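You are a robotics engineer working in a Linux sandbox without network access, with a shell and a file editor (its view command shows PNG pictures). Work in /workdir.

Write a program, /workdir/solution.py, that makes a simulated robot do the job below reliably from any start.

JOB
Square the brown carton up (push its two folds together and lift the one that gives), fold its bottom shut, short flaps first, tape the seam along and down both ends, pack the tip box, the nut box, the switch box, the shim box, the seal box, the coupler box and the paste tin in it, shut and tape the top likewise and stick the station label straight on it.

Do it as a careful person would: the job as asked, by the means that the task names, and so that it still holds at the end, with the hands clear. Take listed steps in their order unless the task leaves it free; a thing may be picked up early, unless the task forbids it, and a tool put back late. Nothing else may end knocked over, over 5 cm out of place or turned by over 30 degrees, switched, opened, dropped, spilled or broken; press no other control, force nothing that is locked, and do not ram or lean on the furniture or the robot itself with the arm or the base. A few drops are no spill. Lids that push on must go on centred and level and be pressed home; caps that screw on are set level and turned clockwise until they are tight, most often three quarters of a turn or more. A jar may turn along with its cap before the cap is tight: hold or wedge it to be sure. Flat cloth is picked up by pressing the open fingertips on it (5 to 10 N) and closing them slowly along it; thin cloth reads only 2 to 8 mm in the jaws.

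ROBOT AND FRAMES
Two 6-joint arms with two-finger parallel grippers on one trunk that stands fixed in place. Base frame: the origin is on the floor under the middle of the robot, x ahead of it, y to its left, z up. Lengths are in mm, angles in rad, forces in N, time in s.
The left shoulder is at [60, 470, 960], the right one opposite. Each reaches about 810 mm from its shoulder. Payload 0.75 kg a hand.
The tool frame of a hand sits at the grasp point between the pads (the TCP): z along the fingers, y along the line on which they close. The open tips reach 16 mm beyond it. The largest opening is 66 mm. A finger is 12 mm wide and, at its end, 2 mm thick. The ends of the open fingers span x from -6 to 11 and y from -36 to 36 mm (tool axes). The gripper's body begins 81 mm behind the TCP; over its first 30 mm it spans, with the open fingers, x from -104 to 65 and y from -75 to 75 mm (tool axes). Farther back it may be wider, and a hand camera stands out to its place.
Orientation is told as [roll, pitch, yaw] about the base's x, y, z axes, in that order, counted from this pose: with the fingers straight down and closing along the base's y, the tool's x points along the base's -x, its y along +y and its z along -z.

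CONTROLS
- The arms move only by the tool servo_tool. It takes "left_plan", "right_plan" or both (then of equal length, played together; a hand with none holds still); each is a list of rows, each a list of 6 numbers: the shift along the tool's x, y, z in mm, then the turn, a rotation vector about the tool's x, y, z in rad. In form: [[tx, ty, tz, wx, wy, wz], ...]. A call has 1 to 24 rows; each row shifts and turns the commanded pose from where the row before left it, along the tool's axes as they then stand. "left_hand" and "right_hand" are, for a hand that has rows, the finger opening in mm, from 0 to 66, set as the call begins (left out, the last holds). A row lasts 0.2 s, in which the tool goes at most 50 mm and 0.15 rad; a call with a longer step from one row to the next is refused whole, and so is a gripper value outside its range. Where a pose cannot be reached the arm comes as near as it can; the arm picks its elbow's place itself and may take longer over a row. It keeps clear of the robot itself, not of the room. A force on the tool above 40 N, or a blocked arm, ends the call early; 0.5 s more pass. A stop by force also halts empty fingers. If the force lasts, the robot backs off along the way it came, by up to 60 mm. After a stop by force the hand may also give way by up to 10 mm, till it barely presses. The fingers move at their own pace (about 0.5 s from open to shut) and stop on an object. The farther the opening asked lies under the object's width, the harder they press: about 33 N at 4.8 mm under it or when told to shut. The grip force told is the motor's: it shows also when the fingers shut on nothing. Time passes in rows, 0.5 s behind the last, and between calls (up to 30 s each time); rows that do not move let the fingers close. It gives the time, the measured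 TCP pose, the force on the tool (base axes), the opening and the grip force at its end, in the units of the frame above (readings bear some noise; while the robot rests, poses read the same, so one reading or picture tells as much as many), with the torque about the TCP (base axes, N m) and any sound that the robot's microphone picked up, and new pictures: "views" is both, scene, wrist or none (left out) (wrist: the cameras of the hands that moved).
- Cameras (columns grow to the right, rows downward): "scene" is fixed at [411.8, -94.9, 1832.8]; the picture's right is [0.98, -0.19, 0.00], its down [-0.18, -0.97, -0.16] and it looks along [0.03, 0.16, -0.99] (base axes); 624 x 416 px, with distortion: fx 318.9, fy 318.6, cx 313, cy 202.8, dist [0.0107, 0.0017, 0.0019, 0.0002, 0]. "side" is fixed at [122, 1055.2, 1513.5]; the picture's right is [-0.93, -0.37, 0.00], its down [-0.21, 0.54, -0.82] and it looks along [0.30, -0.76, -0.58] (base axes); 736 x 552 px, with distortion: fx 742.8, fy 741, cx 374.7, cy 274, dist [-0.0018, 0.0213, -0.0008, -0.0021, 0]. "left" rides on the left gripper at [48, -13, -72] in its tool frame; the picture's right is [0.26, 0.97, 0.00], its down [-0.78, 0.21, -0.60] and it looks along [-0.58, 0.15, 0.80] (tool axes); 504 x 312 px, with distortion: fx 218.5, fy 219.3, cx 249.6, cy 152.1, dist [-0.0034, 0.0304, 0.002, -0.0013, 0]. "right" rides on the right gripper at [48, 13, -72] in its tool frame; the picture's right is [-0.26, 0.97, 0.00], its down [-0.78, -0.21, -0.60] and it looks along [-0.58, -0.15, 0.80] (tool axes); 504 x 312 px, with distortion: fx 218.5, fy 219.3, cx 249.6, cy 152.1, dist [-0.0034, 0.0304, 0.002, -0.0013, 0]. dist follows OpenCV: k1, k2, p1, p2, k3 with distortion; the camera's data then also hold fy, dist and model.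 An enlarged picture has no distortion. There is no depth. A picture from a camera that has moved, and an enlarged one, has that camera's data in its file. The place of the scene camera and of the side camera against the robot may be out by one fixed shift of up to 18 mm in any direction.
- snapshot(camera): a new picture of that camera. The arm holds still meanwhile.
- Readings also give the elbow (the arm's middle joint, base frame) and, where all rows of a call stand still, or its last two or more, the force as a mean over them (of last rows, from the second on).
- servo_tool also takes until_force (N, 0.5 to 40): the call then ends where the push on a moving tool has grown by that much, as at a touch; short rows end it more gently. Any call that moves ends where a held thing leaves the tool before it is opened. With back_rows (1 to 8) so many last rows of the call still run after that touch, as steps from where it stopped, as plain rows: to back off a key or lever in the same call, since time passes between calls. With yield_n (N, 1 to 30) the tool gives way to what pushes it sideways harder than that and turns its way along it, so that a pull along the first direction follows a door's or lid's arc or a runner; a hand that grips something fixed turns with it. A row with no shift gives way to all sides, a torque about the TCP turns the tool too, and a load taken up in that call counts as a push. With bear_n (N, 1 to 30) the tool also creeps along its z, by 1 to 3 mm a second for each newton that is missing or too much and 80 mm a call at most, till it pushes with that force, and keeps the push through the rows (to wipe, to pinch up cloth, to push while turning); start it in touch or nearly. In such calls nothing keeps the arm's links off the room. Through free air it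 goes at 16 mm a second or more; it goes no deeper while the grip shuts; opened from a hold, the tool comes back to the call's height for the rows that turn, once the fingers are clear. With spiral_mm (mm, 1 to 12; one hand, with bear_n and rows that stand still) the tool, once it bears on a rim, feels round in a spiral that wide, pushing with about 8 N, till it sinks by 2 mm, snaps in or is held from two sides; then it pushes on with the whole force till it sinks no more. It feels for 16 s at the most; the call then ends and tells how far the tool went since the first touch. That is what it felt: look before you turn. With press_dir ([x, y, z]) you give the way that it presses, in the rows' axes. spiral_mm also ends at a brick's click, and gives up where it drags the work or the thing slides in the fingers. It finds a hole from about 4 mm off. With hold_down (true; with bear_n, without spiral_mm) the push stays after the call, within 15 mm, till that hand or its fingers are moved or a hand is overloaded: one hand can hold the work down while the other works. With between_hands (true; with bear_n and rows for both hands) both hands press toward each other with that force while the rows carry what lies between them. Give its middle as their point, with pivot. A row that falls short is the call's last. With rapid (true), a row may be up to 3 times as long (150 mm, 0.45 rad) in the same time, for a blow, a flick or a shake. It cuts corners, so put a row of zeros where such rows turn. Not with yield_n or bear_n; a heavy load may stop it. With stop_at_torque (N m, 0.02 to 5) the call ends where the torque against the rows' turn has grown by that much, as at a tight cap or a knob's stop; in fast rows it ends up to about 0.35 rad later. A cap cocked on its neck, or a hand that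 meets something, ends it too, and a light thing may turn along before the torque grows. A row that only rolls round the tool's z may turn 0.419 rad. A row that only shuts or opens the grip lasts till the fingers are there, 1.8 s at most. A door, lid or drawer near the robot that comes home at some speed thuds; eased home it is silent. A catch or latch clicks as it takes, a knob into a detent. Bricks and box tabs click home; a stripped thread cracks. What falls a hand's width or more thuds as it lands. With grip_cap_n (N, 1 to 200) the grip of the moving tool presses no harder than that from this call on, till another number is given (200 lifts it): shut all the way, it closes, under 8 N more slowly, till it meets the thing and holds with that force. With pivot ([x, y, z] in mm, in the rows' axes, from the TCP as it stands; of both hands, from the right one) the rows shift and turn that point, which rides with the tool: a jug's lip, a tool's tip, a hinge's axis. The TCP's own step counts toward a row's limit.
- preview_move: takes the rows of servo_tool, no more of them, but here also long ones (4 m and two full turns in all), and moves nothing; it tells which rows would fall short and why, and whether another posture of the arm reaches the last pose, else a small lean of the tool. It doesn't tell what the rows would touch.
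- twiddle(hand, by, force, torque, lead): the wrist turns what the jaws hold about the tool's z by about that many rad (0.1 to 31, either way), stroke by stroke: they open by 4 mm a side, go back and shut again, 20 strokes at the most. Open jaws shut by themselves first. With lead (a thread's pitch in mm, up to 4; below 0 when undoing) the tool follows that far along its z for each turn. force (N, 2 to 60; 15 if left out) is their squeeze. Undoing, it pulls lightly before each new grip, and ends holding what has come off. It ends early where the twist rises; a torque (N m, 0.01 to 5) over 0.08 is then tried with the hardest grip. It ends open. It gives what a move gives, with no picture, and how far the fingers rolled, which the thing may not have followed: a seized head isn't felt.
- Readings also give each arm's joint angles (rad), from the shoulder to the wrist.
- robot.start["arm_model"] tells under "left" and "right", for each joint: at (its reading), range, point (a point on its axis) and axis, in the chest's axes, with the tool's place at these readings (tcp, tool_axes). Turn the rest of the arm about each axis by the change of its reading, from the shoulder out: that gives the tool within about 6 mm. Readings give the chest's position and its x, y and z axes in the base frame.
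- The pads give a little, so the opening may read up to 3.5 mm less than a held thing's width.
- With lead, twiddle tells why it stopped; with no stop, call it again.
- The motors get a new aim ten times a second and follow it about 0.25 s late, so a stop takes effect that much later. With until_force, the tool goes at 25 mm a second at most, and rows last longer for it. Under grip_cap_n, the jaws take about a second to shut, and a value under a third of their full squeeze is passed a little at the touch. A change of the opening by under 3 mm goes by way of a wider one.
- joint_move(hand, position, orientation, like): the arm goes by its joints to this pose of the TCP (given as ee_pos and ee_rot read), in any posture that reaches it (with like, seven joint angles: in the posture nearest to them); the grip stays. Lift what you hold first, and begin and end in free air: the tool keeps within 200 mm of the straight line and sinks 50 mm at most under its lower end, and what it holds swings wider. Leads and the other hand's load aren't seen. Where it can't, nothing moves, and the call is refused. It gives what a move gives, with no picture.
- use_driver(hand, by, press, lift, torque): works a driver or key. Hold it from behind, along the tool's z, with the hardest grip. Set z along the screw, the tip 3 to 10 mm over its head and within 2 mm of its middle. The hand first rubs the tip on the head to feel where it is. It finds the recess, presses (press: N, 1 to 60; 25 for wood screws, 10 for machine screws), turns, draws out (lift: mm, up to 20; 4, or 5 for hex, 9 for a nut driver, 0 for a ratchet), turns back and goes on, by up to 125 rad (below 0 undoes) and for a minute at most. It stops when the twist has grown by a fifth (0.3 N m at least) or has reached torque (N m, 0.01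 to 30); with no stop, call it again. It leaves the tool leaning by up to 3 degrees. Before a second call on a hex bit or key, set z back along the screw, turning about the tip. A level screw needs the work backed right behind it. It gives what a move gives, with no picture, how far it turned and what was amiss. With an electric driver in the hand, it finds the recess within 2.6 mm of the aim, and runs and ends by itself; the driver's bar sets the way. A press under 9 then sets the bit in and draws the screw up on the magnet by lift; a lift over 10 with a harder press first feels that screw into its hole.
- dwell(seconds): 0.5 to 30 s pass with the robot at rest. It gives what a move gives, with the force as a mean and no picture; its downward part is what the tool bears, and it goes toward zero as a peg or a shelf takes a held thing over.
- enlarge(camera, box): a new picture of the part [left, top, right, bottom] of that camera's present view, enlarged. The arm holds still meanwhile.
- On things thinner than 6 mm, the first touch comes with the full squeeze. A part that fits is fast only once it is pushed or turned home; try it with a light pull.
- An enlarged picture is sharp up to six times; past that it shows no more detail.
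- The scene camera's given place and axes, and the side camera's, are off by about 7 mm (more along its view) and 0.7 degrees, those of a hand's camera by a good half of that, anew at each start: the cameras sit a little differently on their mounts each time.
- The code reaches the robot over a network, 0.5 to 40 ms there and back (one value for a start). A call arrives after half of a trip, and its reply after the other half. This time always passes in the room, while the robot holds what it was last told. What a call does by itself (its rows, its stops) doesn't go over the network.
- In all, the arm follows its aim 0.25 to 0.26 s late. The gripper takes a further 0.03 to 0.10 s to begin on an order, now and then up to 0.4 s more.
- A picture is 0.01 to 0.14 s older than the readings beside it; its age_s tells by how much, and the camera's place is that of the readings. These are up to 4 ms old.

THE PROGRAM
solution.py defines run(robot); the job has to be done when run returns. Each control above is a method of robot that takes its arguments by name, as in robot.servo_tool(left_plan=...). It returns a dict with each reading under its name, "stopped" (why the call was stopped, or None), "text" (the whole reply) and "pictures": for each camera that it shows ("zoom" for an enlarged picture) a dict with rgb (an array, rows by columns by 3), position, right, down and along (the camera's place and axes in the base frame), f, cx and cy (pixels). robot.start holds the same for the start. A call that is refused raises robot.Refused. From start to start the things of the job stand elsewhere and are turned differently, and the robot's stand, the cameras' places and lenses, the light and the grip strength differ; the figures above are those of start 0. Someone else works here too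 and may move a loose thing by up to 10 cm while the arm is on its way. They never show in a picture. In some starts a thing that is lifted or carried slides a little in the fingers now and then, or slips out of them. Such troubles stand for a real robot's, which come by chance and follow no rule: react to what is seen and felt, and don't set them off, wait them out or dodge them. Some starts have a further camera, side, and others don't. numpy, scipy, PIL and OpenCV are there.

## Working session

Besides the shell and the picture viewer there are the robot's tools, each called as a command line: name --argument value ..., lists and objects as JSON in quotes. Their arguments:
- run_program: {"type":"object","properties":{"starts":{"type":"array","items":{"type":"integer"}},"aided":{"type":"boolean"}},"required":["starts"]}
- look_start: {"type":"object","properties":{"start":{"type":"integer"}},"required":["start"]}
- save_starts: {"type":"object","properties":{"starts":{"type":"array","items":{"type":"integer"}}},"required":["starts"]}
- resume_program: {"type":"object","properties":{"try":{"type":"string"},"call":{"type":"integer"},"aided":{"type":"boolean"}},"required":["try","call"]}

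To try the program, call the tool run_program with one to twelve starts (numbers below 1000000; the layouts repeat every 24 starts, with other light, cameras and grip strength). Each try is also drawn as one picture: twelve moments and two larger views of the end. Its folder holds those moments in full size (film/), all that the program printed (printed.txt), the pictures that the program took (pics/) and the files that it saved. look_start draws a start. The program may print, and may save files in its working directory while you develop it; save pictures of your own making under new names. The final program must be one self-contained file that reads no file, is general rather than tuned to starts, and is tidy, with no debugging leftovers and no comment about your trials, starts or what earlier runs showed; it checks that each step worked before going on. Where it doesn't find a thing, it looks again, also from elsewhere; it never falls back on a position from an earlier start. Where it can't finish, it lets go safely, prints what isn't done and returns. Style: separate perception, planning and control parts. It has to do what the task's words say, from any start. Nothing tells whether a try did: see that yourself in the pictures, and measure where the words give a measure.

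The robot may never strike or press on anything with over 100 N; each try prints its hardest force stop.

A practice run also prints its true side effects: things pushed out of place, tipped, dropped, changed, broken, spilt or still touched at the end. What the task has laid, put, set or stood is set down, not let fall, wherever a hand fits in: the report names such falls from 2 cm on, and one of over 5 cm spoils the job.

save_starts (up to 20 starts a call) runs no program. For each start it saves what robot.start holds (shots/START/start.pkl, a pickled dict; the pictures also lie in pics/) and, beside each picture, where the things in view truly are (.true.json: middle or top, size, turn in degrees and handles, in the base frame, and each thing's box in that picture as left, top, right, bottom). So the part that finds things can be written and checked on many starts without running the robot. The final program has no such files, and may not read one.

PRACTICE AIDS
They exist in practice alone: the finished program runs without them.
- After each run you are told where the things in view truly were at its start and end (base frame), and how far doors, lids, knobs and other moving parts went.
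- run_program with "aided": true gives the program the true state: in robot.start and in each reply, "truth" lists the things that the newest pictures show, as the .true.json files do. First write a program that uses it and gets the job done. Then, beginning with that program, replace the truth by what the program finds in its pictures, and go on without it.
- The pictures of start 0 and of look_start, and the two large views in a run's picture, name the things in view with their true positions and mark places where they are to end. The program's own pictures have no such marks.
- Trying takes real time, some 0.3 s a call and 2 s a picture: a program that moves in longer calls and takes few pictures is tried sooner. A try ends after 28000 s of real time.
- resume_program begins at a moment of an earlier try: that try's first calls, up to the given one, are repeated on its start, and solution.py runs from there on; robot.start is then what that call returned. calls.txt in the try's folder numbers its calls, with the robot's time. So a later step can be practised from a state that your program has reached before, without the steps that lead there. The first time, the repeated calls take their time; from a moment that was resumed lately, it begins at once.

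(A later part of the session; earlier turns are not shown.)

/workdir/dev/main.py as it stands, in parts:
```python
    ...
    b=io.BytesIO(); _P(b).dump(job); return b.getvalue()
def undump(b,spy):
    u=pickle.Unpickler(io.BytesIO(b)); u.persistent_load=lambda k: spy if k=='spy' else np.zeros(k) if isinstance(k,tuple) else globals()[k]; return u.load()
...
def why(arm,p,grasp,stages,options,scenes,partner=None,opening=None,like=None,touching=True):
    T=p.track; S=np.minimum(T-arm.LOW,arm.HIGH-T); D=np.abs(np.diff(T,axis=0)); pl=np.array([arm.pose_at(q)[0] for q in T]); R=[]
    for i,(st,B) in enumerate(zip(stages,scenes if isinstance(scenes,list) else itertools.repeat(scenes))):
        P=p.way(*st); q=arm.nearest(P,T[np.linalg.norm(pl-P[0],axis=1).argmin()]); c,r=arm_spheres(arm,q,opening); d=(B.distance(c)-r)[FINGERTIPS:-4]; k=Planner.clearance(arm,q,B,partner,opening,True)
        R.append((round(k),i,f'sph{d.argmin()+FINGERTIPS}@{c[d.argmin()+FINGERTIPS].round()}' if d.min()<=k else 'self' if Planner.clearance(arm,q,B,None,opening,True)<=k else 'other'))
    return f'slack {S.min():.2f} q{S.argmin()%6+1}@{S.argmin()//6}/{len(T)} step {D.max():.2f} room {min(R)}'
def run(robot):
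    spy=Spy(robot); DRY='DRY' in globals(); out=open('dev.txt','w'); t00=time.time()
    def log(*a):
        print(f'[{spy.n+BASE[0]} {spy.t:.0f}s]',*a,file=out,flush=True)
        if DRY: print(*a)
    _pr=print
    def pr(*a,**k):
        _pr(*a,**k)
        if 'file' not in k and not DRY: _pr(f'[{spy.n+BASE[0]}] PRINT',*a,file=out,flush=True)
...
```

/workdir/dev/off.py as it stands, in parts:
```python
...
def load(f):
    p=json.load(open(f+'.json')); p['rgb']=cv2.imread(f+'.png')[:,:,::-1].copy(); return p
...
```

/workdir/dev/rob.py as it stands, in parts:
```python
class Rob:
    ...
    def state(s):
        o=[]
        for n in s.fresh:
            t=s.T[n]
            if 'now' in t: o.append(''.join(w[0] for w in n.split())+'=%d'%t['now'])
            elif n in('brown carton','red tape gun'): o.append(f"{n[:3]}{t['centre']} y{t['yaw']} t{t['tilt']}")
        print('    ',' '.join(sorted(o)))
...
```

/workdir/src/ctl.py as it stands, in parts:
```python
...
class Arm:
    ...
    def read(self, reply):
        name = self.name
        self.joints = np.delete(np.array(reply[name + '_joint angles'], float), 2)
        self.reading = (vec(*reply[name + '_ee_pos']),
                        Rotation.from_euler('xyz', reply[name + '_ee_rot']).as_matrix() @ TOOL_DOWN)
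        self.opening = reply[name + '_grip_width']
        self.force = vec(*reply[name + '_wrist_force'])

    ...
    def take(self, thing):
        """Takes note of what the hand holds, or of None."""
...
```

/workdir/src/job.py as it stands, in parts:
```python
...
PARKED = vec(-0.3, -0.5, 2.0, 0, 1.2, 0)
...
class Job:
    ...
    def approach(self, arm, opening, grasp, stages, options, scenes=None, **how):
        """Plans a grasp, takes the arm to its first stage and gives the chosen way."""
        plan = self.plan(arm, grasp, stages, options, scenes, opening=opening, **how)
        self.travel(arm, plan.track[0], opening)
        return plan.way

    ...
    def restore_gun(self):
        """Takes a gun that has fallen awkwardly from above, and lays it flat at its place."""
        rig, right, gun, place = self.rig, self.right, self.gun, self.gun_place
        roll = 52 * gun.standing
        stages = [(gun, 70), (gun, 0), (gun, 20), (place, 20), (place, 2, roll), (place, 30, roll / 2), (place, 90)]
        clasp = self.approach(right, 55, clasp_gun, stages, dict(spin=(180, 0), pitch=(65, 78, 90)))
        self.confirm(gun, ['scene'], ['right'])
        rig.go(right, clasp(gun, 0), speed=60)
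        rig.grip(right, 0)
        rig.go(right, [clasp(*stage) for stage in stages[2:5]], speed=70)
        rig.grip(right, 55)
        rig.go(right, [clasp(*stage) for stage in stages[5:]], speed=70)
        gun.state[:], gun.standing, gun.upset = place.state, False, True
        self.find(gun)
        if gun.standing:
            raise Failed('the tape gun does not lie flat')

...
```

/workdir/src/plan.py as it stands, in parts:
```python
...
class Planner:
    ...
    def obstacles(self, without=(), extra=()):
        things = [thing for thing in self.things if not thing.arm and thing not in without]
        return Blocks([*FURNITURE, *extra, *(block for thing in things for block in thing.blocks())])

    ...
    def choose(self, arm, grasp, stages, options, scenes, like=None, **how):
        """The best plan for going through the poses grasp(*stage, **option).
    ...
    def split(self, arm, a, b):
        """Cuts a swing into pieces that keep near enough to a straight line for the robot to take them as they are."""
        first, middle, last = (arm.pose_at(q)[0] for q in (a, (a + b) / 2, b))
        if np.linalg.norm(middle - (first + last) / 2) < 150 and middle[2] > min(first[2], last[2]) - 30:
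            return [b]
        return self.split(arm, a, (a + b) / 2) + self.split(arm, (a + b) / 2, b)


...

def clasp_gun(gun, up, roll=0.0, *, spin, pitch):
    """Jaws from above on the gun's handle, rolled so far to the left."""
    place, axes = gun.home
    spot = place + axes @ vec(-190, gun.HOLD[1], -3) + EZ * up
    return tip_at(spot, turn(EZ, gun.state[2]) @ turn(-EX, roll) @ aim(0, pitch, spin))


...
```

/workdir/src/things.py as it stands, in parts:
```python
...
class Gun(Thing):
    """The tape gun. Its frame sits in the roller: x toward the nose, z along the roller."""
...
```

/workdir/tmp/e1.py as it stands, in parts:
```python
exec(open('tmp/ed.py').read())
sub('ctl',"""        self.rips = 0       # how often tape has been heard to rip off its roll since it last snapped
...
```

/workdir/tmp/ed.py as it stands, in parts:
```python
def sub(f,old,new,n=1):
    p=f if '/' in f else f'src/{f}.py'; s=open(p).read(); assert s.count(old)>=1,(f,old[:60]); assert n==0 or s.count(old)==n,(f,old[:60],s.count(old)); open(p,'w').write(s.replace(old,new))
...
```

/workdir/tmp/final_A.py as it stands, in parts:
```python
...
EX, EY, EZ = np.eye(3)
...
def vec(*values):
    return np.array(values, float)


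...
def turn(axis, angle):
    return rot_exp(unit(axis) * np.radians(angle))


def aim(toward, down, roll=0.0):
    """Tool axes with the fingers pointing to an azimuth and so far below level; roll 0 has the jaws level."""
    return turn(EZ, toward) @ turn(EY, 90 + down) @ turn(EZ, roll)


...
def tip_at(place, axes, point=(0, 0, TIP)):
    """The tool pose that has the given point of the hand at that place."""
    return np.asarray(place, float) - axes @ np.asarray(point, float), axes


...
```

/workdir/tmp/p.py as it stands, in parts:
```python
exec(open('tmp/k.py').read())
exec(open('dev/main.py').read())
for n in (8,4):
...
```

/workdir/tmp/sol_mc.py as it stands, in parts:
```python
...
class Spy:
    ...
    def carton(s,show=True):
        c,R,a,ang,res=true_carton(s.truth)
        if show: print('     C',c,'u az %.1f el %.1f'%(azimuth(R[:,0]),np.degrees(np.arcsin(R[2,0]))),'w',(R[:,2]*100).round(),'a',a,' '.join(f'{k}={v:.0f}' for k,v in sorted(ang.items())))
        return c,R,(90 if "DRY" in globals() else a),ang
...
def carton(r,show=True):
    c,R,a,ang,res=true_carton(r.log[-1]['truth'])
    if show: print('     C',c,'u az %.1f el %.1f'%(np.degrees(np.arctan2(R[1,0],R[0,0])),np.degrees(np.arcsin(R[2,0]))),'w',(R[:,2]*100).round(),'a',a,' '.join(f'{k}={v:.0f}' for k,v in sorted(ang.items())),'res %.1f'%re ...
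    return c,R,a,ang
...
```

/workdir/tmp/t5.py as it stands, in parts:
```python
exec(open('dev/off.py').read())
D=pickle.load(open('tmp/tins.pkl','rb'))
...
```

```bash
cd /workdir && ls -d runs/084_* | head -20; cat > tmp/rg.py <<'E'
exec(open('dev/off.py').read())
exec(open('dev/main.py').read().split('def run(')[0].replace('def undump','def undump2'))
rng=np.random.default_rng(1)
runs=sorted(glob.glob('runs/084_start*'))+['runs/087_start153']
for r in runs:
  for st in (7,22):
    if not os.path.exists(f'{r}/state{st}.pkl'): continue
    job=undump2(pickle.load(open(f'{r}/state{st}.pkl','rb'))[3],None)
    right,gun,place=job.right,job.gun,job.gun_place
    gun.__dict__={**Gun().__dict__,**gun.__dict__}
    right.take(None); right.joints=PARKED.copy()
    out=[]
    for k in range(4):
        gun.state[:]=place.state+rng.uniform((-20,-20,-15),(30,50,15)); gun.standing=True
        roll=52
        stages = [(gun, 70), (gun, 0), (gun, 20), (place, 20), (place, 2, roll), (place, 30, roll / 2), (place, 90)]
        opts=OPTS if 'OPTS' in globals() else dict(spin=(180, 0), pitch=(65, 78, 90))
        B=job.planner.obstacles([gun])
        B=job.planner.obstacles()
        p=job.planner.choose(right,clasp_gun,stages,opts,B,opening=55)
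        out.append('%.2f'%p.score+(' '+why(right,p,clasp_gun,stages,opts,B,opening=55) if p.way and p.score<0 else ''))
    print(r[-3:],st,place.state.round(),job.carton.state[:3].round(),job.feeder.state.round(),*out,sep=' | ')
E
python3 tmp/rg.py 2>&1 | cut -c1-420
```

```text
runs/084_start120
runs/084_start121
runs/084_start122
runs/084_start123
runs/084_start124
runs/084_start125
runs/084_start126
runs/084_start127
runs/084_start128
runs/084_start129
runs/084_start130
runs/084_start131
120 | 7 | [ 745. -313.    8.] | [438. -72. 147.] | [ 631. -432.    4.] | -2.31 slack 0.03 q2@16/25 step 0.12 room (-32, 4, 'sph54@[ 465. -182.  933.]') | -2.31 slack 0.03 q2@15/24 step 0.12 room (-32, 4, 'sph54@[ 465. -182.  933.]') | -2.34 slack 0.03 q2@15/24 step 0.12 room (-32, 4, 'sph54@[ 465. -182.  933.]') | -2.31 slack 0.03 q2@14/23 step 0.12 room (-32, 4, 'sph54@[ 465. -182.  933.]')
120 | 22 | [ 749. -313.    7.] | [449. -50. 145.] | [ 631. -432.    4.] | -0.61 slack 0.28 q6@22/23 step 0.27 room (-8, 4, 'sph51@[ 468. -186.  866.]') | -0.61 slack 0.28 q6@23/24 step 0.22 room (-8, 4, 'sph51@[ 468. -186.  866.]') | -0.69 slack 0.17 q2@16/25 step 0.15 room (-9, 4, 'sph41@[ 506. -187.  779.]') | -0.80 slack 0.17 q2@16/25 step 0.16 room (-10, 1, 'sph16@[ 579. -405.  815.]')
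121 | 7 | [ 554. -362.   -8.] | [397. -59. 154.] | [ 331. -460.  -35.] | -1.26 slack 0.46 q2@14/23 step 0.18 room (-18, 4, 'sph52@[ 303. -135.  889.]') | -1.47 slack 0.46 q2@17/26 step 0.88 room (-20, 1, 'sph13@[ 340. -427.  792.]') | -1.26 slack 0.46 q2@16/25 step 0.35 room (-18, 4, 'sph52@[ 303. -135.  889.]') | -1.26 slack 0.46 q2@16/25 step 0.50 room (-18, 4, 'sph52@[ 303. -135.  889.]')
121 | 22 | [ 563. -361.   -8.] | [399. -59. 143.] | [ 331. -460.  -35.] | 0.74 | -0.05 slack 0.45 q2@16/25 step 0.44 room (0, 1, 'sph22@[ 311. -387.  816.]') | -0.15 slack 0.35 q6@0/25 step 0.18 room (-1, 4, 'sph35@[ 389. -176.  783.]') | 0.80
122 | 7 | [ 599. -299.    7.] | [380. -59. 153.] | [ 498. -450.   13.] | -1.02 slack 0.48 q2@14/23 step 0.38 room (-14, 4, 'sph52@[ 298. -143.  889.]') | -1.35 slack 0.48 q2@16/25 step 0.54 room (-19, 4, 'sph42@[ 405. -170.  873.]') | -1.35 slack 0.48 q2@17/26 step 0.73 room (-19, 4, 'sph42@[ 405. -170.  873.]') | -1.01 slack 0.48 q2@15/24 step 0.19 room (-14, 4, 'sph52@[ 298. -143.  889.]')
122 | 22 | [ 602. -298.    7.] | [394. -51. 143.] | [ 498. -450.   13.] | -0.25 slack 0.28 q6@0/25 step 0.72 room (8, 4, 'sph12@[ 381. -244.  755.]') | -0.46 slack 0.48 q2@15/24 step 0.19 room (-6, 4, 'sph12@[ 381. -244.  755.]') | 0.28 | 0.76
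123 | 7 | [ 746. -307.    7.] | [446. -67. 154.] | [ 408. -454.  -11.] | -2.47 slack 0.29 q2@15/24 step 0.22 room (-35, 4, 'sph52@[ 443. -156.  889.]') | -2.47 slack 0.29 q2@15/24 step 0.37 room (-35, 4, 'sph52@[ 443. -156.  889.]') | -2.45 slack 0.02 q6@0/24 step 0.22 room (-35, 4, 'sph52@[ 443. -156.  889.]') | -2.44 slack 0.22 q6@23/24 step 0.22 room (-35, 4, 'sph52@[ 443. -156.  889.]')
123 | 22 | [ 750. -307.    8.] | [442. -72. 146.] | [ 408. -454.  -11.] | -1.10 slack 0.16 q2@17/26 step 0.15 room (-14, 4, 'sph49@[ 525. -196.  850.]') | -1.10 slack 0.16 q2@14/23 step 0.15 room (-14, 4, 'sph49@[ 525. -196.  850.]') | -1.10 slack 0.16 q2@15/24 step 0.15 room (-14, 4, 'sph49@[ 525. -196.  850.]') | -1.10 slack 0.16 q2@15/24 step 0.15 room (-14, 4, 'sph49@[ 525. -196.  850.]')
124 | 7 | [ 744. -355.   -6.] | [445. -60. 153.] | [ 423. -461.   14.] | -2.57 slack 0.17 q2@14/23 step 0.17 room (-36, 4, 'sph53@[ 455. -161.  912.]') | -2.57 slack 0.17 q2@14/23 step 0.13 room (-36, 4, 'sph53@[ 455. -161.  912.]') | -2.57 slack 0.17 q2@15/24 step 0.23 room (-36, 4, 'sph53@[ 455. -161.  912.]') | -2.57 slack 0.17 q2@15/24 step 0.14 room (-36, 4, 'sph53@[ 455. -161.  912.]')
124 | 22 | [ 745. -354.   -6.] | [454. -38. 144.] | [ 423. -461.   14.] | -0.88 slack 0.15 q2@15/24 step 0.13 room (-12, 4, 'sph51@[ 500. -166.  866.]') | -0.88 slack 0.15 q2@16/25 step 0.14 room (-12, 4, 'sph51@[ 500. -166.  866.]') | -0.88 slack 0.15 q2@15/24 step 0.13 room (-12, 4, 'sph51@[ 500. -166.  866.]') | -0.88 slack 0.15 q2@14/23 step 0.13 room (-12, 4, 'sph51@[ 500. -166.  866.]')
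125 | 7 | [ 603. -270.   19.] | [377. -50. 157.] | [ 324. -452.  -29.] | -0.92 slack 0.56 q2@15/24 step 0.45 room (-12, 4, 'sph47@[ 393. -158.  861.]') | 0.42 | 0.44 | -0.92 slack 0.56 q2@15/24 step 0.45 room (-12, 4, 'sph47@[ 393. -158.  861.]')
125 | 22 | [ 608. -285.   14.] | [398. -45. 144.] | [ 324. -452.  -29.] | -0.57 slack 0.53 q2@15/24 step 0.51 room (-7, 4, 'sph45@[ 420. -161.  854.]') | -0.57 slack 0.53 q2@16/25 step 0.56 room (-7, 4, 'sph45@[ 420. -161.  854.]') | -0.17 slack 0.22 q6@23/24 step 0.22 room (-2, 4, 'sph12@[ 387. -253.  758.]') | 0.86
126 | 7 | [ 560. -319.    5.] | [391. -67. 151.] | [ 335. -471.  -24.] | -0.11 slack 0.54 q2@15/24 step 0.20 room (-1, 4, 'sph12@[ 340. -259.  755.]') | -0.15 slack 0.54 q2@15/24 step 0.19 room (-2, 4, 'sph12@[ 340. -259.  755.]') | 0.81 | -1.73 slack 0.28 q6@0/25 step 1.35 room (2, 1, 'sph22@[ 359. -420.  816.]')
126 | 22 | [ 565. -319.    5.] | [398. -55. 142.] | [ 335. -471.  -24.] | 0.94 | -1.14 slack 0.49 q2@17/26 step 0.20 room (-15, 4, 'sph45@[ 432. -175.  846.]') | 0.94 | -1.14 slack 0.49 q2@16/25 step 0.24 room (-15, 4, 'sph45@[ 432. -175.  846.]')
127 | 7 | [ 587. -348.    8.] | [389. -55. 155.] | [ 364. -486.  -16.] | 0.68 | 0.73 | -0.59 slack 0.53 q2@16/25 step 0.26 room (-7, 4, 'sph15@[ 374. -295.  759.]') | -0.77 slack 0.53 q2@15/24 step 0.26 room (-10, 4, 'sph15@[ 374. -295.  759.]')
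127 | 22 | [ 593. -362.    3.] | [393. -56. 144.] | [ 364. -486.  -16.] | 0.94 | 0.94 | 0.17 | 0.71
128 | 7 | [ 592. -368.   -5.] | [395. -57. 157.] | [ 514. -454.  -29.] | -1.13 slack 0.47 q2@16/25 step 0.14 room (-15, 4, 'sph19@[ 383. -258.  761.]') | -0.47 slack 0.47 q2@14/23 step 0.26 room (-6, 4, 'sph52@[ 326. -158.  889.]') | -0.47 slack 0.47 q2@15/24 step 0.38 room (-6, 4, 'sph52@[ 326. -158.  889.]') | -0.47 slack 0.47 q2@14/23 step 0.26 room (-6, 4, 'sph52@[ 326. -158.  889.]')
128 | 22 | [ 590. -363.   -4.] | [395. -55. 145.] | [ 514. -454.  -29.] | 0.80 | 0.18 | 0.80 | 0.80
129 | 7 | [ 590. -296.   12.] | [378. -55. 153.] | [ 397. -497.   14.] | -1.28 slack 0.54 q2@16/25 step 1.00 room (-18, 4, 'sph45@[ 407. -166.  854.]') | -1.28 slack 0.54 q2@17/26 step 0.78 room (-18, 4, 'sph45@[ 407. -166.  854.]') | 0.20 | 0.80
129 | 22 | [ 599. -292.   12.] | [398. -42. 143.] | [ 397. -497.   14.] | 0.71 | -0.57 slack 0.53 q2@16/25 step 0.75 room (-7, 4, 'sph45@[ 415. -163.  854.]') | 0.53 | -0.91 slack 0.53 q2@16/25 step 0.27 room (-12, 4, 'sph18@[ 382. -235.  766.]')
130 | 7 | [ 547. -350.    6.] | [390. -61. 152.] | [ 323. -471.  -32.] | 0.84 | 0.94 | -0.89 slack 0.50 q2@16/25 step 0.19 room (-11, 1, 'sph13@[ 356. -443.  798.]') | -0.88 slack 0.50 q2@15/24 step 0.19 room (-11, 4, 'sph15@[ 343. -286.  760.]')
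130 | 22 | [ 553. -356.    3.] | [394. -60. 142.] | [ 323. -471.  -32.] | -0.24 slack 0.26 q6@7/24 step 0.18 room (-2, 4, 'sph12@[ 348. -282.  760.]') | 0.94 | 0.94 | 0.17
131 | 7 | [ 676. -274.   19.] | [437. -81. 147.] | [ 416. -463.  -14.] | 0.29 | 0.28 | 0.26 | 0.14
131 | 22 | [ 688. -289.   13.] | [449. -49. 143.] | [ 416. -463.  -14.] | -0.41 slack 0.13 q6@23/24 step 0.19 room (-5, 4, 'sph12@[ 467. -255.  758.]') | -0.22 slack 0.25 q6@23/24 step 0.33 room (-3, 4, 'sph12@[ 462. -260.  755.]') | -0.93 slack 0.09 q6@23/24 step 0.16 room (-12, 4, 'sph36@[ 484. -187.  800.]') | -0.57 slack 0.43 q2@16/25 step 0.32 room (-7, 4, 'sph45@[ 502. -164.  854.]')
153 | 7 | [ 587. -298.   11.] | [380. -63. 152.] | [ 393. -498.   14.] | -0.71 slack 0.54 q2@15/24 step 0.26 room (-10, 4, 'sph12@[ 362. -262.  755.]') | -1.28 slack 0.54 q2@17/26 step 1.14 room (-15, 4, 'sph46@[ 396. -174.  880.]') | -0.34 slack 0.54 q2@15/24 step 0.26 room (-5, 4, 'sph12@[ 362. -262.  755.]') | 0.80
```

```bash
cd /workdir && cat tmp/ed.py; cat > tmp/e.py <<'E'
exec(open('tmp/ed.py').read())
sub('plan','''def clasp_gun(gun, up, roll=0.0, *, spin, pitch):
    """Jaws from above on the gun's handle, rolled so far to the left."""
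    place, axes = gun.home
    spot = place + axes @ vec(-190, gun.HOLD[1], -3) + EZ * up
    return tip_at(spot, turn(EZ, gun.state[2]) @ turn(-EX, roll) @ aim(0, pitch, spin))
''','''def clasp_gun(gun, up, share=0.0, *, spin, pitch, roll):
    """Jaws from above on the gun's handle, turned to the left by that share of the roll."""
    place, axes = gun.home
    spot = place + axes @ vec(-190, gun.HOLD[1], -3) + EZ * up
    return tip_at(spot, turn(EZ, gun.state[2]) @ turn(-EX, share * roll) @ aim(0, pitch, spin))
''')
sub('job','''        roll = 52 * gun.standing
        stages = [(gun, 70), (gun, 0), (gun, 20), (place, 20), (place, 2, roll), (place, 30, roll / 2), (place, 90)]
        clasp = self.approach(right, 55, clasp_gun, stages, dict(spin=(180, 0), pitch=(65, 78, 90)))
''','''        stages = [(gun, 70), (gun, 0), (gun, 20), (place, 20), (place, 2, 1), (place, 30, 0.5), (place, 90)]
        options = dict(spin=(180, 0), pitch=(65, 78, 90), roll=(52, 42, 33) if gun.standing else (0,))
        scenes = [self.planner.obstacles()] * 2 + [self.planner.obstacles([gun])] * 5
        clasp = self.approach(right, 55, clasp_gun, stages, options, scenes)
''')
E
python3 tmp/e.py; python3 - <<'E'
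s=open('/workdir/tmp/rg.py').read()
s=s.replace("(place, 2, roll), (place, 30, roll / 2)","(place, 2, 1), (place, 30, .5)").replace("pitch=(65, 78, 90))","pitch=(65, 78, 90),roll=(52,42,33))").replace("        B=job.planner.obstacles()\n","        B=[job.planner.obstacles()]*2+[B]*5\n").replace("out.append('%.2f'%p.score+","out.append('%.2f'%p.score+str(list(p.way.keywords.values()) if p.way else '')+").replace("place.state.round(),job.carton.state[:3].round(),job.feeder.state.round(),","")
open('/workdir/tmp/rg.py','w').write(s)
E
python3 tmp/rg.py 2>&1 | cut -c1-330
```

```text
def sub(f,old,new,n=1):
    p=f if '/' in f else f'src/{f}.py'; s=open(p).read(); assert s.count(old)>=1,(f,old[:60]); assert n==0 or s.count(old)==n,(f,old[:60],s.count(old)); open(p,'w').write(s.replace(old,new))
def between(f,a,b,new):
    p=f if '/' in f else f'src/{f}.py'; s=open(p).read(); i=s.index(a); j=s.index(b,i) if b else len(s); open(p,'w').write(s[:i]+new+s[j:])
def add(f,new):
    p=f'src/{f}.py'; s=open(p).read().rstrip('\n'); open(p,'w').write(s+'\n\n\n'+new.strip('\n')+'\n\n\n')
120 | 7 | -0.53[0, 90, 33] slack 0.24 q2@13/20 step 0.12 room (-5, 4, 'sph52@[ 537. -188.  949.]') | -0.53[0, 90, 33] slack 0.24 q2@12/19 step 0.12 room (-5, 4, 'sph52@[ 537. -188.  949.]') | -0.53[0, 90, 33] slack 0.24 q2@12/19 step 0.12 room (-5, 4, 'sph52@[ 537. -188.  949.]') | -0.53[0, 90, 33] slack 0.24 q2@11/18 step 0.12 
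120 | 22 | 0.65[0, 90, 33] | 0.65[0, 90, 33] | 0.47[0, 65, 33] | -0.52[0, 65, 42] slack 0.38 q2@14/21 step 0.29 room (-6, 1, 'sph16@[ 569. -409.  814.]')
121 | 7 | 0.90[180, 65, 33] | -0.97[0, 90, 33] slack 0.57 q2@14/21 step 0.14 room (-11, 1, 'sph17@[ 354. -430.  813.]') | 0.59[0, 78, 33] | 0.79[180, 78, 33]
121 | 22 | 0.94[180, 65, 42] | 0.77[180, 78, 33] | 0.26[180, 78, 42] | 0.84[180, 65, 42]
122 | 7 | 0.61[180, 65, 33] | -1.18[0, 65, 33] slack 0.66 q2@13/20 step 0.54 room (-15, 4, 'sph45@[ 432. -188.  892.]') | -1.18[0, 65, 33] slack 0.66 q2@14/21 step 0.73 room (-15, 4, 'sph45@[ 432. -188.  892.]') | 0.90[180, 65, 33]
122 | 22 | 0.20[180, 78, 33] | 0.94[180, 65, 42] | 0.28[180, 65, 52] | 0.76[180, 65, 52]
123 | 7 | -0.97[0, 90, 33] slack 0.21 q2@12/19 step 0.12 room (-11, 4, 'sph52@[ 538. -180.  949.]') | -0.97[0, 90, 33] slack 0.21 q2@12/19 step 0.15 room (-11, 4, 'sph52@[ 538. -180.  949.]') | -0.97[0, 90, 33] slack 0.21 q2@12/19 step 0.12 room (-11, 4, 'sph52@[ 538. -180.  949.]') | -0.94[180, 90, 33] slack 0.05 q6@7/19 step 0
123 | 22 | -0.29[0, 90, 33] slack 0.19 q2@14/21 step 0.12 room (-1, 4, 'sph41@[ 528. -188.  822.]') | -0.29[0, 90, 33] slack 0.19 q2@11/18 step 0.12 room (-1, 4, 'sph41@[ 528. -188.  822.]') | -0.29[0, 90, 33] slack 0.19 q2@12/19 step 0.12 room (-1, 4, 'sph41@[ 528. -188.  822.]') | -0.29[0, 90, 33] slack 0.19 q2@12/19 step 0.12
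124 | 7 | 0.22[0, 90, 33] | 0.22[0, 90, 33] | 0.22[0, 90, 33] | 0.22[0, 90, 33]
124 | 22 | 0.79[0, 78, 33] | 0.79[0, 78, 33] | 0.79[0, 78, 33] | 0.79[0, 78, 33]
125 | 7 | 0.26[0, 65, 33] | 0.44[180, 78, 42] | 0.44[180, 65, 52] | 0.08[0, 65, 33]
125 | 22 | 0.83[0, 78, 33] | 0.83[0, 78, 33] | 0.86[180, 78, 52] | 0.86[180, 78, 52]
126 | 7 | 0.94[180, 65, 42] | 0.94[180, 65, 42] | 0.94[180, 65, 42] | 0.47[180, 78, 33]
126 | 22 | 0.94[180, 65, 42] | 0.83[0, 78, 33] | 0.94[180, 78, 52] | 0.83[0, 78, 33]
127 | 7 | 0.87[0, 78, 42] | 0.87[0, 78, 42] | 0.87[0, 78, 42] | 0.87[0, 78, 42]
127 | 22 | 0.94[180, 78, 52] | 0.94[180, 78, 52] | 0.17[0, 90, 52] | 0.87[0, 78, 42]
128 | 7 | 0.94[180, 65, 42] | 0.93[180, 65, 42] | 0.86[180, 78, 33] | 0.93[180, 65, 42]
128 | 22 | 0.93[180, 65, 42] | 0.94[180, 65, 42] | 0.94[180, 65, 42] | 0.90[180, 65, 42]
129 | 7 | -0.28[0, 90, 33] slack 0.61 q2@13/20 step 0.17 room (-1, 4, 'sph52@[ 373. -186.  949.]') | -0.28[0, 90, 33] slack 0.61 q2@14/21 step 0.17 room (-1, 4, 'sph52@[ 373. -186.  949.]') | 0.86[180, 78, 33] | 0.86[180, 78, 33]
129 | 22 | 0.94[180, 78, 52] | 0.83[0, 78, 33] | 0.83[0, 78, 33] | 0.81[180, 65, 42]
130 | 7 | 0.94[180, 78, 52] | 0.94[180, 78, 52] | -0.89[0, 90, 52] slack 0.50 q2@16/25 step 0.19 room (-11, 1, 'sph13@[ 356. -443.  798.]') | 0.94[180, 78, 52]
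130 | 22 | 0.93[180, 65, 42] | 0.93[180, 65, 42] | 0.94[180, 78, 52] | 0.93[180, 65, 42]
131 | 7 | 0.29[180, 65, 42] | 0.28[180, 65, 52] | 0.26[180, 65, 42] | 0.14[180, 65, 52]
131 | 22 | 0.87[180, 65, 42] | 0.87[180, 65, 42] | 0.87[180, 65, 42] | 0.84[0, 65, 33]
153 | 7 | 0.86[180, 78, 33] | -0.91[0, 90, 33] slack 0.61 q2@14/21 step 0.17 room (-10, 4, 'sph43@[ 453. -204.  876.]') | 0.86[180, 78, 33] | 0.86[180, 78, 33]
```

```bash
cd /workdir && cat > tmp/e.py <<'E'
exec(open('tmp/ed.py').read())
sub('plan','''def clasp_gun(gun, up, share=0.0, *, spin, pitch, roll):
    """Jaws from above on the gun's handle, turned to the left by that share of the roll."""
    place, axes = gun.home
    spot = place + axes @ vec(-190, gun.HOLD[1], -3) + EZ * up
''','''def clasp_gun(gun, up, share=0.0, *, spin, pitch, roll, aside):
    """Jaws from above on the gun's handle. By the given share they are rolled to the left and shifted to the right."""
    place, axes = gun.home
    spot = place + axes @ vec(-190, gun.HOLD[1], -3) + vec(0, -share * aside, up)
''')
sub('job','''roll=(52, 42, 33) if gun.standing else (0,))''','''roll=(52, 43, 35) if gun.standing else (0,), aside=(0, 30))''')
E
python3 tmp/e.py; sed -i 's/roll=(52,42,33)/roll=(52,43,35),aside=(0,30)/' tmp/rg.py
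python3 tmp/rg.py 2>&1 | cut -c1-250; awk 'length>120{print FILENAME": "FNR}' src/*.py; for s in 147 144 148; do cat runs/087_start$s/printed.txt | cut -c1-150; ./tl 087_start$s | cut -c1-3000; done
```

```text
120 | 7 | 0.11[0, 90, 35, 30] | 0.54[180, 65, 35, 30] | 0.51[0, 65, 35, 30] | 0.54[180, 65, 35, 30]
120 | 22 | 0.90[180, 65, 43, 30] | 0.90[180, 65, 43, 30] | 0.82[0, 65, 52, 30] | -0.52[0, 65, 52, 30] slack 0.34 q2@16/25 step 0.29 room (-6, 1, 'sph16@[ 569. -409.  814.]')
121 | 7 | 0.90[180, 65, 43, 30] | -0.97[0, 90, 35, 0] slack 0.55 q2@14/21 step 0.14 room (-11, 1, 'sph17@[ 354. -430.  813.]') | 0.70[0, 90, 35, 30] | 0.82[180, 78, 35, 30]
121 | 22 | 0.94[180, 65, 43, 0] | 0.88[180, 78, 52, 30] | 0.70[0, 90, 35, 30] | 0.90[180, 78, 52, 30]
122 | 7 | 0.75[180, 78, 35, 30] | 0.42[0, 78, 35, 30] | 0.42[0, 78, 35, 30] | 0.90[180, 65, 43, 30]
122 | 22 | 0.79[0, 78, 35, 30] | 0.94[180, 65, 43, 0] | 0.79[0, 78, 35, 30] | 0.79[180, 78, 52, 30]
123 | 7 | 0.61[0, 65, 35, 30] | 0.60[0, 65, 35, 30] | 0.61[0, 65, 35, 30] | -0.16[0, 65, 43, 30] slack 0.41 q2@14/23 step 0.21 room (0, 1, 'sph34@[ 528. -200.  872.]')
123 | 22 | 0.69[0, 90, 35, 30] | 0.69[0, 90, 35, 30] | 0.69[0, 90, 35, 30] | 0.69[0, 90, 35, 30]
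124 | 7 | 0.38[0, 90, 35, 30] | 0.38[0, 90, 35, 30] | 0.38[0, 90, 35, 30] | 0.38[0, 90, 35, 30]
124 | 22 | 0.90[180, 65, 43, 30] | 0.79[0, 78, 35, 30] | 0.90[180, 65, 43, 30] | 0.90[180, 65, 43, 30]
125 | 7 | 0.79[0, 78, 35, 30] | 0.79[0, 78, 35, 30] | 0.79[0, 78, 35, 30] | 0.79[0, 78, 35, 30]
125 | 22 | 0.83[0, 78, 43, 30] | 0.83[0, 78, 43, 30] | 0.86[180, 78, 52, 0] | 0.86[180, 78, 52, 0]
126 | 7 | 0.94[180, 65, 43, 0] | 0.94[180, 65, 43, 0] | 0.94[180, 65, 43, 0] | 0.79[0, 78, 35, 30]
126 | 22 | 0.94[180, 65, 43, 0] | 0.83[0, 78, 43, 30] | 0.94[180, 78, 52, 0] | 0.83[0, 78, 43, 30]
127 | 7 | 0.87[0, 78, 52, 30] | 0.87[0, 78, 52, 30] | 0.87[0, 78, 52, 30] | 0.87[0, 78, 52, 30]
127 | 22 | 0.94[180, 78, 52, 0] | 0.94[180, 78, 52, 0] | 0.17[0, 90, 52, 0] | 0.87[0, 78, 52, 30]
128 | 7 | 0.94[180, 65, 43, 0] | 0.93[180, 65, 43, 0] | 0.86[180, 78, 43, 30] | 0.93[180, 65, 43, 0]
128 | 22 | 0.93[180, 65, 43, 0] | 0.94[180, 65, 43, 0] | 0.94[180, 65, 43, 0] | 0.90[180, 65, 43, 0]
129 | 7 | 0.79[0, 78, 35, 30] | 0.36[0, 90, 35, 30] | 0.86[180, 78, 43, 30] | 0.86[180, 78, 43, 30]
129 | 22 | 0.94[180, 78, 52, 0] | 0.83[0, 78, 43, 30] | 0.83[0, 78, 43, 30] | 0.81[180, 65, 43, 0]
130 | 7 | 0.94[180, 78, 52, 0] | 0.94[180, 78, 52, 0] | -0.89[0, 90, 52, 0] slack 0.50 q2@16/25 step 0.19 room (-11, 1, 'sph13@[ 356. -443.  798.]') | 0.94[180, 78, 52, 0]
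130 | 22 | 0.93[180, 65, 43, 0] | 0.93[180, 65, 43, 0] | 0.94[180, 78, 52, 0] | 0.93[180, 65, 43, 0]
131 | 7 | 0.30[180, 65, 43, 0] | 0.28[180, 65, 52, 0] | 0.28[180, 65, 43, 0] | 0.14[180, 65, 52, 0]
131 | 22 | 0.94[180, 65, 43, 0] | 0.91[180, 65, 43, 0] | 0.91[180, 65, 43, 0] | 0.87[0, 65, 43, 30]
153 | 7 | 0.86[180, 78, 43, 30] | 0.40[0, 90, 35, 30] | 0.86[180, 78, 43, 30] | 0.86[180, 78, 43, 30]
While fetching the tape gun: a move ended early (stopped in row 7 (right hand): the held thing left the tool; the commanded pose is now the measured o
induced 19
While taping the bottom: the tape has not taken hold all over the seam
While taping the bottom: the tape has not taken hold all over the seam
OK t=638 real=937
215 249 -218 -59 t-28 s49.6 F0.6 g(-3 1 -2)  | 218 386 -58 -160 t-81 s5.4 F0.2 g(1 1 -1)  | 219 388 -55 -159 t-84 s3.4 F0.2 g(4 2 6)  | 228 398 -44 -108 t-82 s4.5 F0.4 g(0 1 -1)  | 232 -161 -7 -48 t6 s-0.7 F0.4 g(0 0 -2)  | 236 -163 -18 -44 t6 s0.7 F0.0 g(3 2 -1)  | 238 -140 2 -61 t5 s0.6 F0.4 g(4 1 -1)  | 239 -130 2 -62 t4 s-0.9 F3.1 g(-3 4 -2)  | 240 -133 4 -62 t5 s-2.4 F5.3 g(-1 1 -4)  | 241 -131 4 -62 t5 s-2.0 F5.8 g(0 0 -5)  | 242 -132 5 -53 t5 s-4.2 F7.7 g(0 -2 -9)  | 243 -131 1 -29 t7 s-2.5 F5.4 g(-2 4 3) RIP | 244 -132 2 -40 t7 s-1.7 F5.0 g(-2 1 -3) RIP | 245 -131 3 -39 t6 s-1.2 F5.7 g(-1 0 -2)  | 246 -132 5 -40 t6 s-2.8 F6.0 g(0 -1 -4)  | 247 -132 3 -33 t6 s-2.8 F7.6 g(-1 0 -3)  | 248 -132 4 -30 t8 s-3.4 F5.7 g(-4 3 -5)  | 249 -132 2 -24 t10 s-0.9 F5.9 g(-4 2 -4)  | 250 -130 2 -18 t10 s-0.2 F5.3 g(-4 3 -4) RIP | 251 -133 4 -19 t10 s-1.3 F5.4 g(-2 2 -4)  | 252 -133 1 -19 t10 s-0.8 F5.9 g(-1 2 -3)  | 253 -142 4 -20 t12 s0.5 F0.5 g(1 -1 -3) RIP | 254 -115 3 12 t11 s1.1 F0.4 g(-2 1 -3)  | 255 -115 4 11 t11 s-0.3 F0.4 g(-1 2 3) RIP | 256 -115 5 11 t11 s0.7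 F0.7 g(0 -1 0)  | 257 -71 6 11 t8 s0.0 F1.0 g(2 -4 0) RIP | 258 2 4 11 t-0 s0.7 F1.1 g(4 -3 0) RIP | 267 60 5 11 t11 s1.2 F0.5 g(0 -1 -1) RIP, RIP | 268 105 4 11 t11 s2.0 F1.4 g(3 -3 0) RIP | 269 108 3 11 t11 s0.6 F0.3 g(1 0 -1) RIP | 270 119 36 62 t11 s0.5 F0.2 g(0 2 1)  | 272 120 36 64 t11 s-0.5 F0.2 g(0 2 3)  | 273 -163 1 -67 t6 s0.4 F0.3 g(-1 0 -4) SNAP | 279 -162 5 -70 t5 s-1.5 F0.1 g(-1 -1 -8)  | 281 -136 3 -44 t4 s-0.1 F0.5 g(-2 -2 -5)  | 282 -132 0 -40 t5 s-2.7 F3.5 g(-1 1 -3)  | 283 -132 0 -40 t5 s-2.0 F5.0 g(0 1 -3) RIP | 284 -133 -1 -41 t5 s-0.9 F5.7 g(1 3 -5)  | 285 -131 2 -41 t4 s-1.4 F6.1 g(1 1 -6)  | 286 -131 5 -28 t5 s-2.7 F7.2 g(-2 -2 -5) RIP | 287 -131 0 -17 t6 s-0.9 F5.9 g(-3 3 -3) RIP | 288 -133 0 -10 t8 s-0.8 F6.0 g(-3 3 -1)  | 289 -141 3 -15 t9 s0.1 F0.3 g(-1 0 -4)  | 290 -115 2 18 t12 s-0.2 F0.3 g(-1 2 -3)  | 291 -115 4 11 t11 s0.4 F0.2 g(-1 0 -4) RIP | 292 -114 2 11 t11 s1.0 F0.7 g(1 -1 -1)  | 293 -73 1 11 t8 s0.9 F1.2 g(6 -4 0) RIP | 294 -2 1 12 t0 s1.3 F1.4 g(5 -4 0) RIP | 303 58 2 11 t11 s-1.0 F1.0 g(3 -1 0) RIP, RIP | 304 107 2 11 t11 s-1.0 F1.1 g(3 -2 -1) RIP | 305 107 -2 12 t12 s1.5 F0.3 g(1 1 -1) RIP | 306 122 31 62 t11 s-0.4 F0.4 g(1 3 0)  | 308 122 31 63 t11 s-0.4 F0.4 g(1 3 1)  | 309 -164 -7 -38 t7 s-0.0 F0.4 g(5 2 2) SNAP | 311 270 -231 -55 t-33 s46.7 F0.4 g(0 -1 -3)  | 314 386 -71 -160 t-81 s5.7 F0.7 g(2 0 1)  | 315 387 -69 -160 t-84 s3.6 F0.1 g(4 3 6)  | 324 397 -56 -112 t-81 s5.6 F0.3 g(0 1 0)  | 328 -161 -14 -46 t6 s-1.3 F0.2 g(1 1 -1)  | 334 -166 -19 -44 t7 s-1.1 F0.2 g(5 2 -1)  | 336 -138 4 -43 t5 s0.4 F0.3 g(2 1 0)  | 337 -132 3 -45 t5 s-1.6 F3.3 g(0 3 -2)  | 338 -132 0 -44 t5 s-0.7 F5.0 g(1 3 -3) RIP | 339 -132 5 -46 t5 s-1.2 F5.9 g(0 2 -7)  | 340 -133 8 -31 t6 s-2.2 F7.2 g(-2 0 -5) RIP | 341 -131 5 -18 t7 s-1.4 F6.0 g(-2 4 -1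) RIP | 342 -132 4 -17 t8 s-0.8 F6.0 g(-3 4 -4)  | 343 -139 3 -13 t8 s0.6 F0.1 g(1 5 1)  | 344 -116 4 17 t11 s-0.1 F0.2 g(0 
induced 19
While taping the bottom: the tape has not taken hold all over the tail
OK t=464 real=709
201 262 -213 -56 t-30 s48.0 F0.2 g(-1 -1 -3)  | 205 388 -44 -152 t-85 s2.9 F0.5 g(1 0 -3)  | 206 389 -44 -160 t-85 s2.8 F0.3 g(3 0 0)  | 215 400 -31 -100 t-86 s2.3 F0.4 g(1 1 -1)  | 220 -156 -10 -44 t6 s-0.9 F0.1 g(3 3 -1)  | 221 -158 -14 -43 t6 s0.3 F0.1 g(3 1 -2)  | 223 -132 -6 -66 t5 s1.1 F0.3 g(0 2 -3)  | 224 -132 -4 -65 t5 s-1.9 F4.0 g(3 0 -2)  | 225 -131 -5 -65 t5 s-1.3 F4.8 g(1 1 -4)  | 226 -132 -6 -65 t5 s-1.4 F6.0 g(3 -2 -5)  | 227 -132 -6 -47 t6 s-2.2 F7.8 g(3 -3 1) RIP | 228 -133 -5 -47 t8 s-1.7 F5.6 g(-2 1 -5)  | 229 -131 -4 -46 t8 s-1.1 F4.9 g(-1 0 -7)  | 230 -132 -5 -43 t8 s-1.3 F5.8 g(1 -2 -5)  | 231 -133 -4 -34 t8 s-2.0 F7.5 g(1 -3 -4) RIP | 232 -132 -8 -30 t10 s-0.3 F5.9 g(-1 1 -3)  | 233 -131 -6 -27 t11 s-2.2 F5.7 g(-1 2 -3)  | 234 -132 -7 -22 t11 s-2.3 F5.2 g(0 2 -5)  | 235 -133 -6 -22 t11 s-1.4 F5.4 g(1 1 -5)  | 236 -133 -6 -22 t11 s-2.2 F6.1 g(2 1 -5)  | 237 -137 -8 -23 t12 s1.1 F0.0 g(-1 3 -4)  | 238 -136 -7 -23 t11 s0.1 F0.0 g(-1 3 -2)  | 239 -127 32 25 t11 s0.1 F0.2 g(0 0 -2)  | 241 -126 30 26 t11 s1.7 F0.2 g(0 0 -1)  | 242 -160 -4 -69 t6 s0.2 F0.2 g(-1 1 -4) SNAP | 243 -160 -4 -69 t6 s0.1 F0.2 g(-1 1 -5)  | 245 -135 -3 -40 t6 s0.7 F0.5 g(4 2 5)  | 246 -131 0 -49 t5 s-1.4 F4.1 g(3 -2 -2) RIP | 247 -131 0 -48 t6 s-0.6 F5.0 g(2 0 -4)  | 248 -132 1 -47 t5 s-0.9 F6.2 g(4 -4 -4)  | 249 -132 1 -32 t6 s-1.9 F7.0 g(3 -2 -2) RIP | 250 -132 -1 -23 t8 s-2.1 F5.9 g(2 0 -1)  | 251 -131 -4 -14 t8 s-0.9 F6.4 g(3 1 1) RIP | 252 -134 0 -21 t9 s-0.0 F0.6 g(1 1 -4)  | 253 -107 -1 14 t11 s1.0 F0.7 g(0 3 -2)  | 254 -107 -2 10 t12 s2.0 F0.5 g(0 3 1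) RIP | 255 -106 2 10 t12 s0.4 F0.3 g(0 -1 0)  | 256 -63 3 11 t8 s0.6 F1.4 g(4 -5 1) RIP | 257 10 2 12 t-0 s1.0 F1.2 g(4 -3 1) RIP, RIP | 267 66 3 11 t12 s0.3 F1.2 g(2 -1 0) RIP, RIP | 268 115 0 11 t11 s0.9 F1.0 g(4 -2 0) RIP | 269 144 0 11 t44 s0.5 F0.8 g(-3 3 -5)  | 270 140 2 -15 t51 s0.3 F0.4 g(-2 1 -5)  | 271 138 0 -15 t50 s0.6 F3.8 g(0 1 -8) RIP | 272 138 0 -14 t50 s0.7 F5.7 g(-2 2 -12)  | 273 136 1 -20 t53 s0.6 F7.0 g(-4 1 -12)  | 274 138 1 -31 t53 s0.5 F5.6 g(-2 0 -9) RIP | 275 137 0 -32 t53 s0.5 F6.2 g(-3 1 -11)  | 276 138 0 -45 t53 s-0.5 F7.0 g(-3 1 -10) RIP | 277 147 1 -57 t49 s-1.1 F0.5 g(2 -2 -3)  | 278 148 1 -58 t48 s-1.1 F0.5 g(2 -2 -3)  | 280 -147 2 -50 t3 s-0.7 F0.5 g(0 0 -5) SNAP | 
induced 13
While taping the bottom: the tape has not taken hold all over the tail
OK t=476 real=711
204 223 -203 -58 t-29 s49.7 F0.2 g(-2 -2 -2)  | 208 396 -117 -160 t-83 s6.6 F0.1 g(1 4 0)  | 209 398 -116 -159 t-85 s4.5 F0.1 g(3 4 5)  | 218 414 -111 -106 t-85 s4.7 F0.3 g(0 1 -1)  | 224 -157 -10 -46 t6 s0.8 F0.2 g(1 1 -1)  | 225 -159 -18 -43 t6 s1.1 F0.1 g(3 2 -1)  | 227 -130 3 -61 t4 s-0.5 F0.4 g(-2 0 -3)  | 228 -131 1 -59 t5 s-2.7 F3.6 g(3 -1 -3)  | 229 -130 -1 -59 t5 s-1.8 F5.1 g(1 1 -4)  | 230 -132 -1 -59 t5 s-3.7 F5.7 g(2 0 -3)  | 231 -132 -1 -59 t5 s-2.0 F6.0 g(2 -1 -3)  | 232 -132 -5 -44 t5 s-1.4 F6.9 g(2 0 1) RIP | 233 -132 -2 -43 t6 s-2.6 F6.1 g(-2 1 -5)  | 234 -130 -2 -29 t7 s-3.0 F6.1 g(-2 2 -1) RIP | 235 -130 -1 -28 t8 s-2.4 F6.1 g(-3 1 -1)  | 236 -130 -3 -26 t9 s-1.4 F5.9 g(-3 2 -3)  | 237 -132 -3 -20 t10 s-1.9 F4.8 g(-3 4 -3)  | 238 -130 -4 -19 t9 s-1.5 F5.5 g(-1 2 -4)  | 239 -131 -3 -18 t9 s-2.4 F6.2 g(1 2 -3)  | 240 -137 -2 -19 t11 s1.5 F0.2 g(-1 1 -3)  | 241 -137 -2 -19 t11 s1.5 F0.2 g(0 1 -3)  | 242 -127 31 33 t12 s-0.9 F0.2 g(1 3 1)  | 244 -128 31 34 t12 s0.3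 F0.2 g(1 3 3)  | 245 -165 -3 -60 t6 s1.4 F0.5 g(2 1 1) SNAP | 246 -168 -4 -60 t7 s0.9 F0.5 g(2 1 1)  | 248 -137 3 -48 t5 s-0.4 F0.5 g(-2 -2 -5)  | 249 -132 0 -43 t5 s-2.8 F2.9 g(0 1 -3) RIP | 250 -131 -4 -44 t5 s-1.8 F5.0 g(0 3 -4)  | 251 -132 -2 -44 t4 s-2.9 F6.2 g(0 1 -3)  | 252 -131 -3 -32 t4 s-3.0 F7.3 g(-2 2 0) RIP | 253 -131 -6 -24 t6 s-1.6 F5.5 g(-4 6 1)  | 254 -130 -6 -26 t6 s-1.7 F5.1 g(-2 5 -2)  | 255 -132 -5 -24 t5 s-1.5 F5.7 g(-1 4 0)  | 256 -131 -4 -20 t5 s-1.7 F7.3 g(-2 2 -2)  | 257 -132 -6 -15 t7 s-3.3 F5.9 g(-5 6 -2) RIP | 258 -138 0 -14 t9 s-0.6 F0.0 g(0 2 -3)  | 259 -114 -4 26 t12 s0.1 F0.1 g(1 4 5)  | 260 -111 0 11 t11 s0.2 F0.0 g(-3 0 -5) RIP | 261 -111 1 11 t11 s-1.3 F0.6 g(-1 0 1)  | 262 -69 1 11 t8 s0.6 F0.8 g(4 -3 -1) RIP | 263 3 2 12 t-0 s-0.0 F1.2 g(3 -3 1) RIP, RIP | 273 59 0 11 t11 s-0.3 F1.0 g(5 -3 0) RIP | 274 106 2 11 t12 s0.5 F0.9 g(4 -4 -1) RIP, RIP | 275 141 -1 12 t43 s-0.6 F0.3 g(-4 4 -3)  | 276 138 1 -16 t50 s-0.6 F0.2 g(-6 1 -7)  | 277 138 -2 -14 t48 s-0.9 F4.4 g(-4 2 -6) RIP | 278 138 -4 -12 t48 s-0.8 F5.8 g(-6 3 -10)  | 279 138 -2 -22 t51 s-0.9 F6.9 g(-6 2 -10)  | 280 136 0 -33 t52 s-1.3 F6.0 g(-6 1 -9) RIP | 281 138 0 -48 t52 s-1.3 F6.0 g(-6 0 -9) RIP | 282 143 0 -58 t48 s-2.3 F0.1 g(1 -3 -3)  | 283 143 0 -58 t48 s-2.3 F0.1 g(1 -3 -3)  | 285 -146 -8 -42 t1 s-2.1 F0.1 g(5 3 3) SNAP | 
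```

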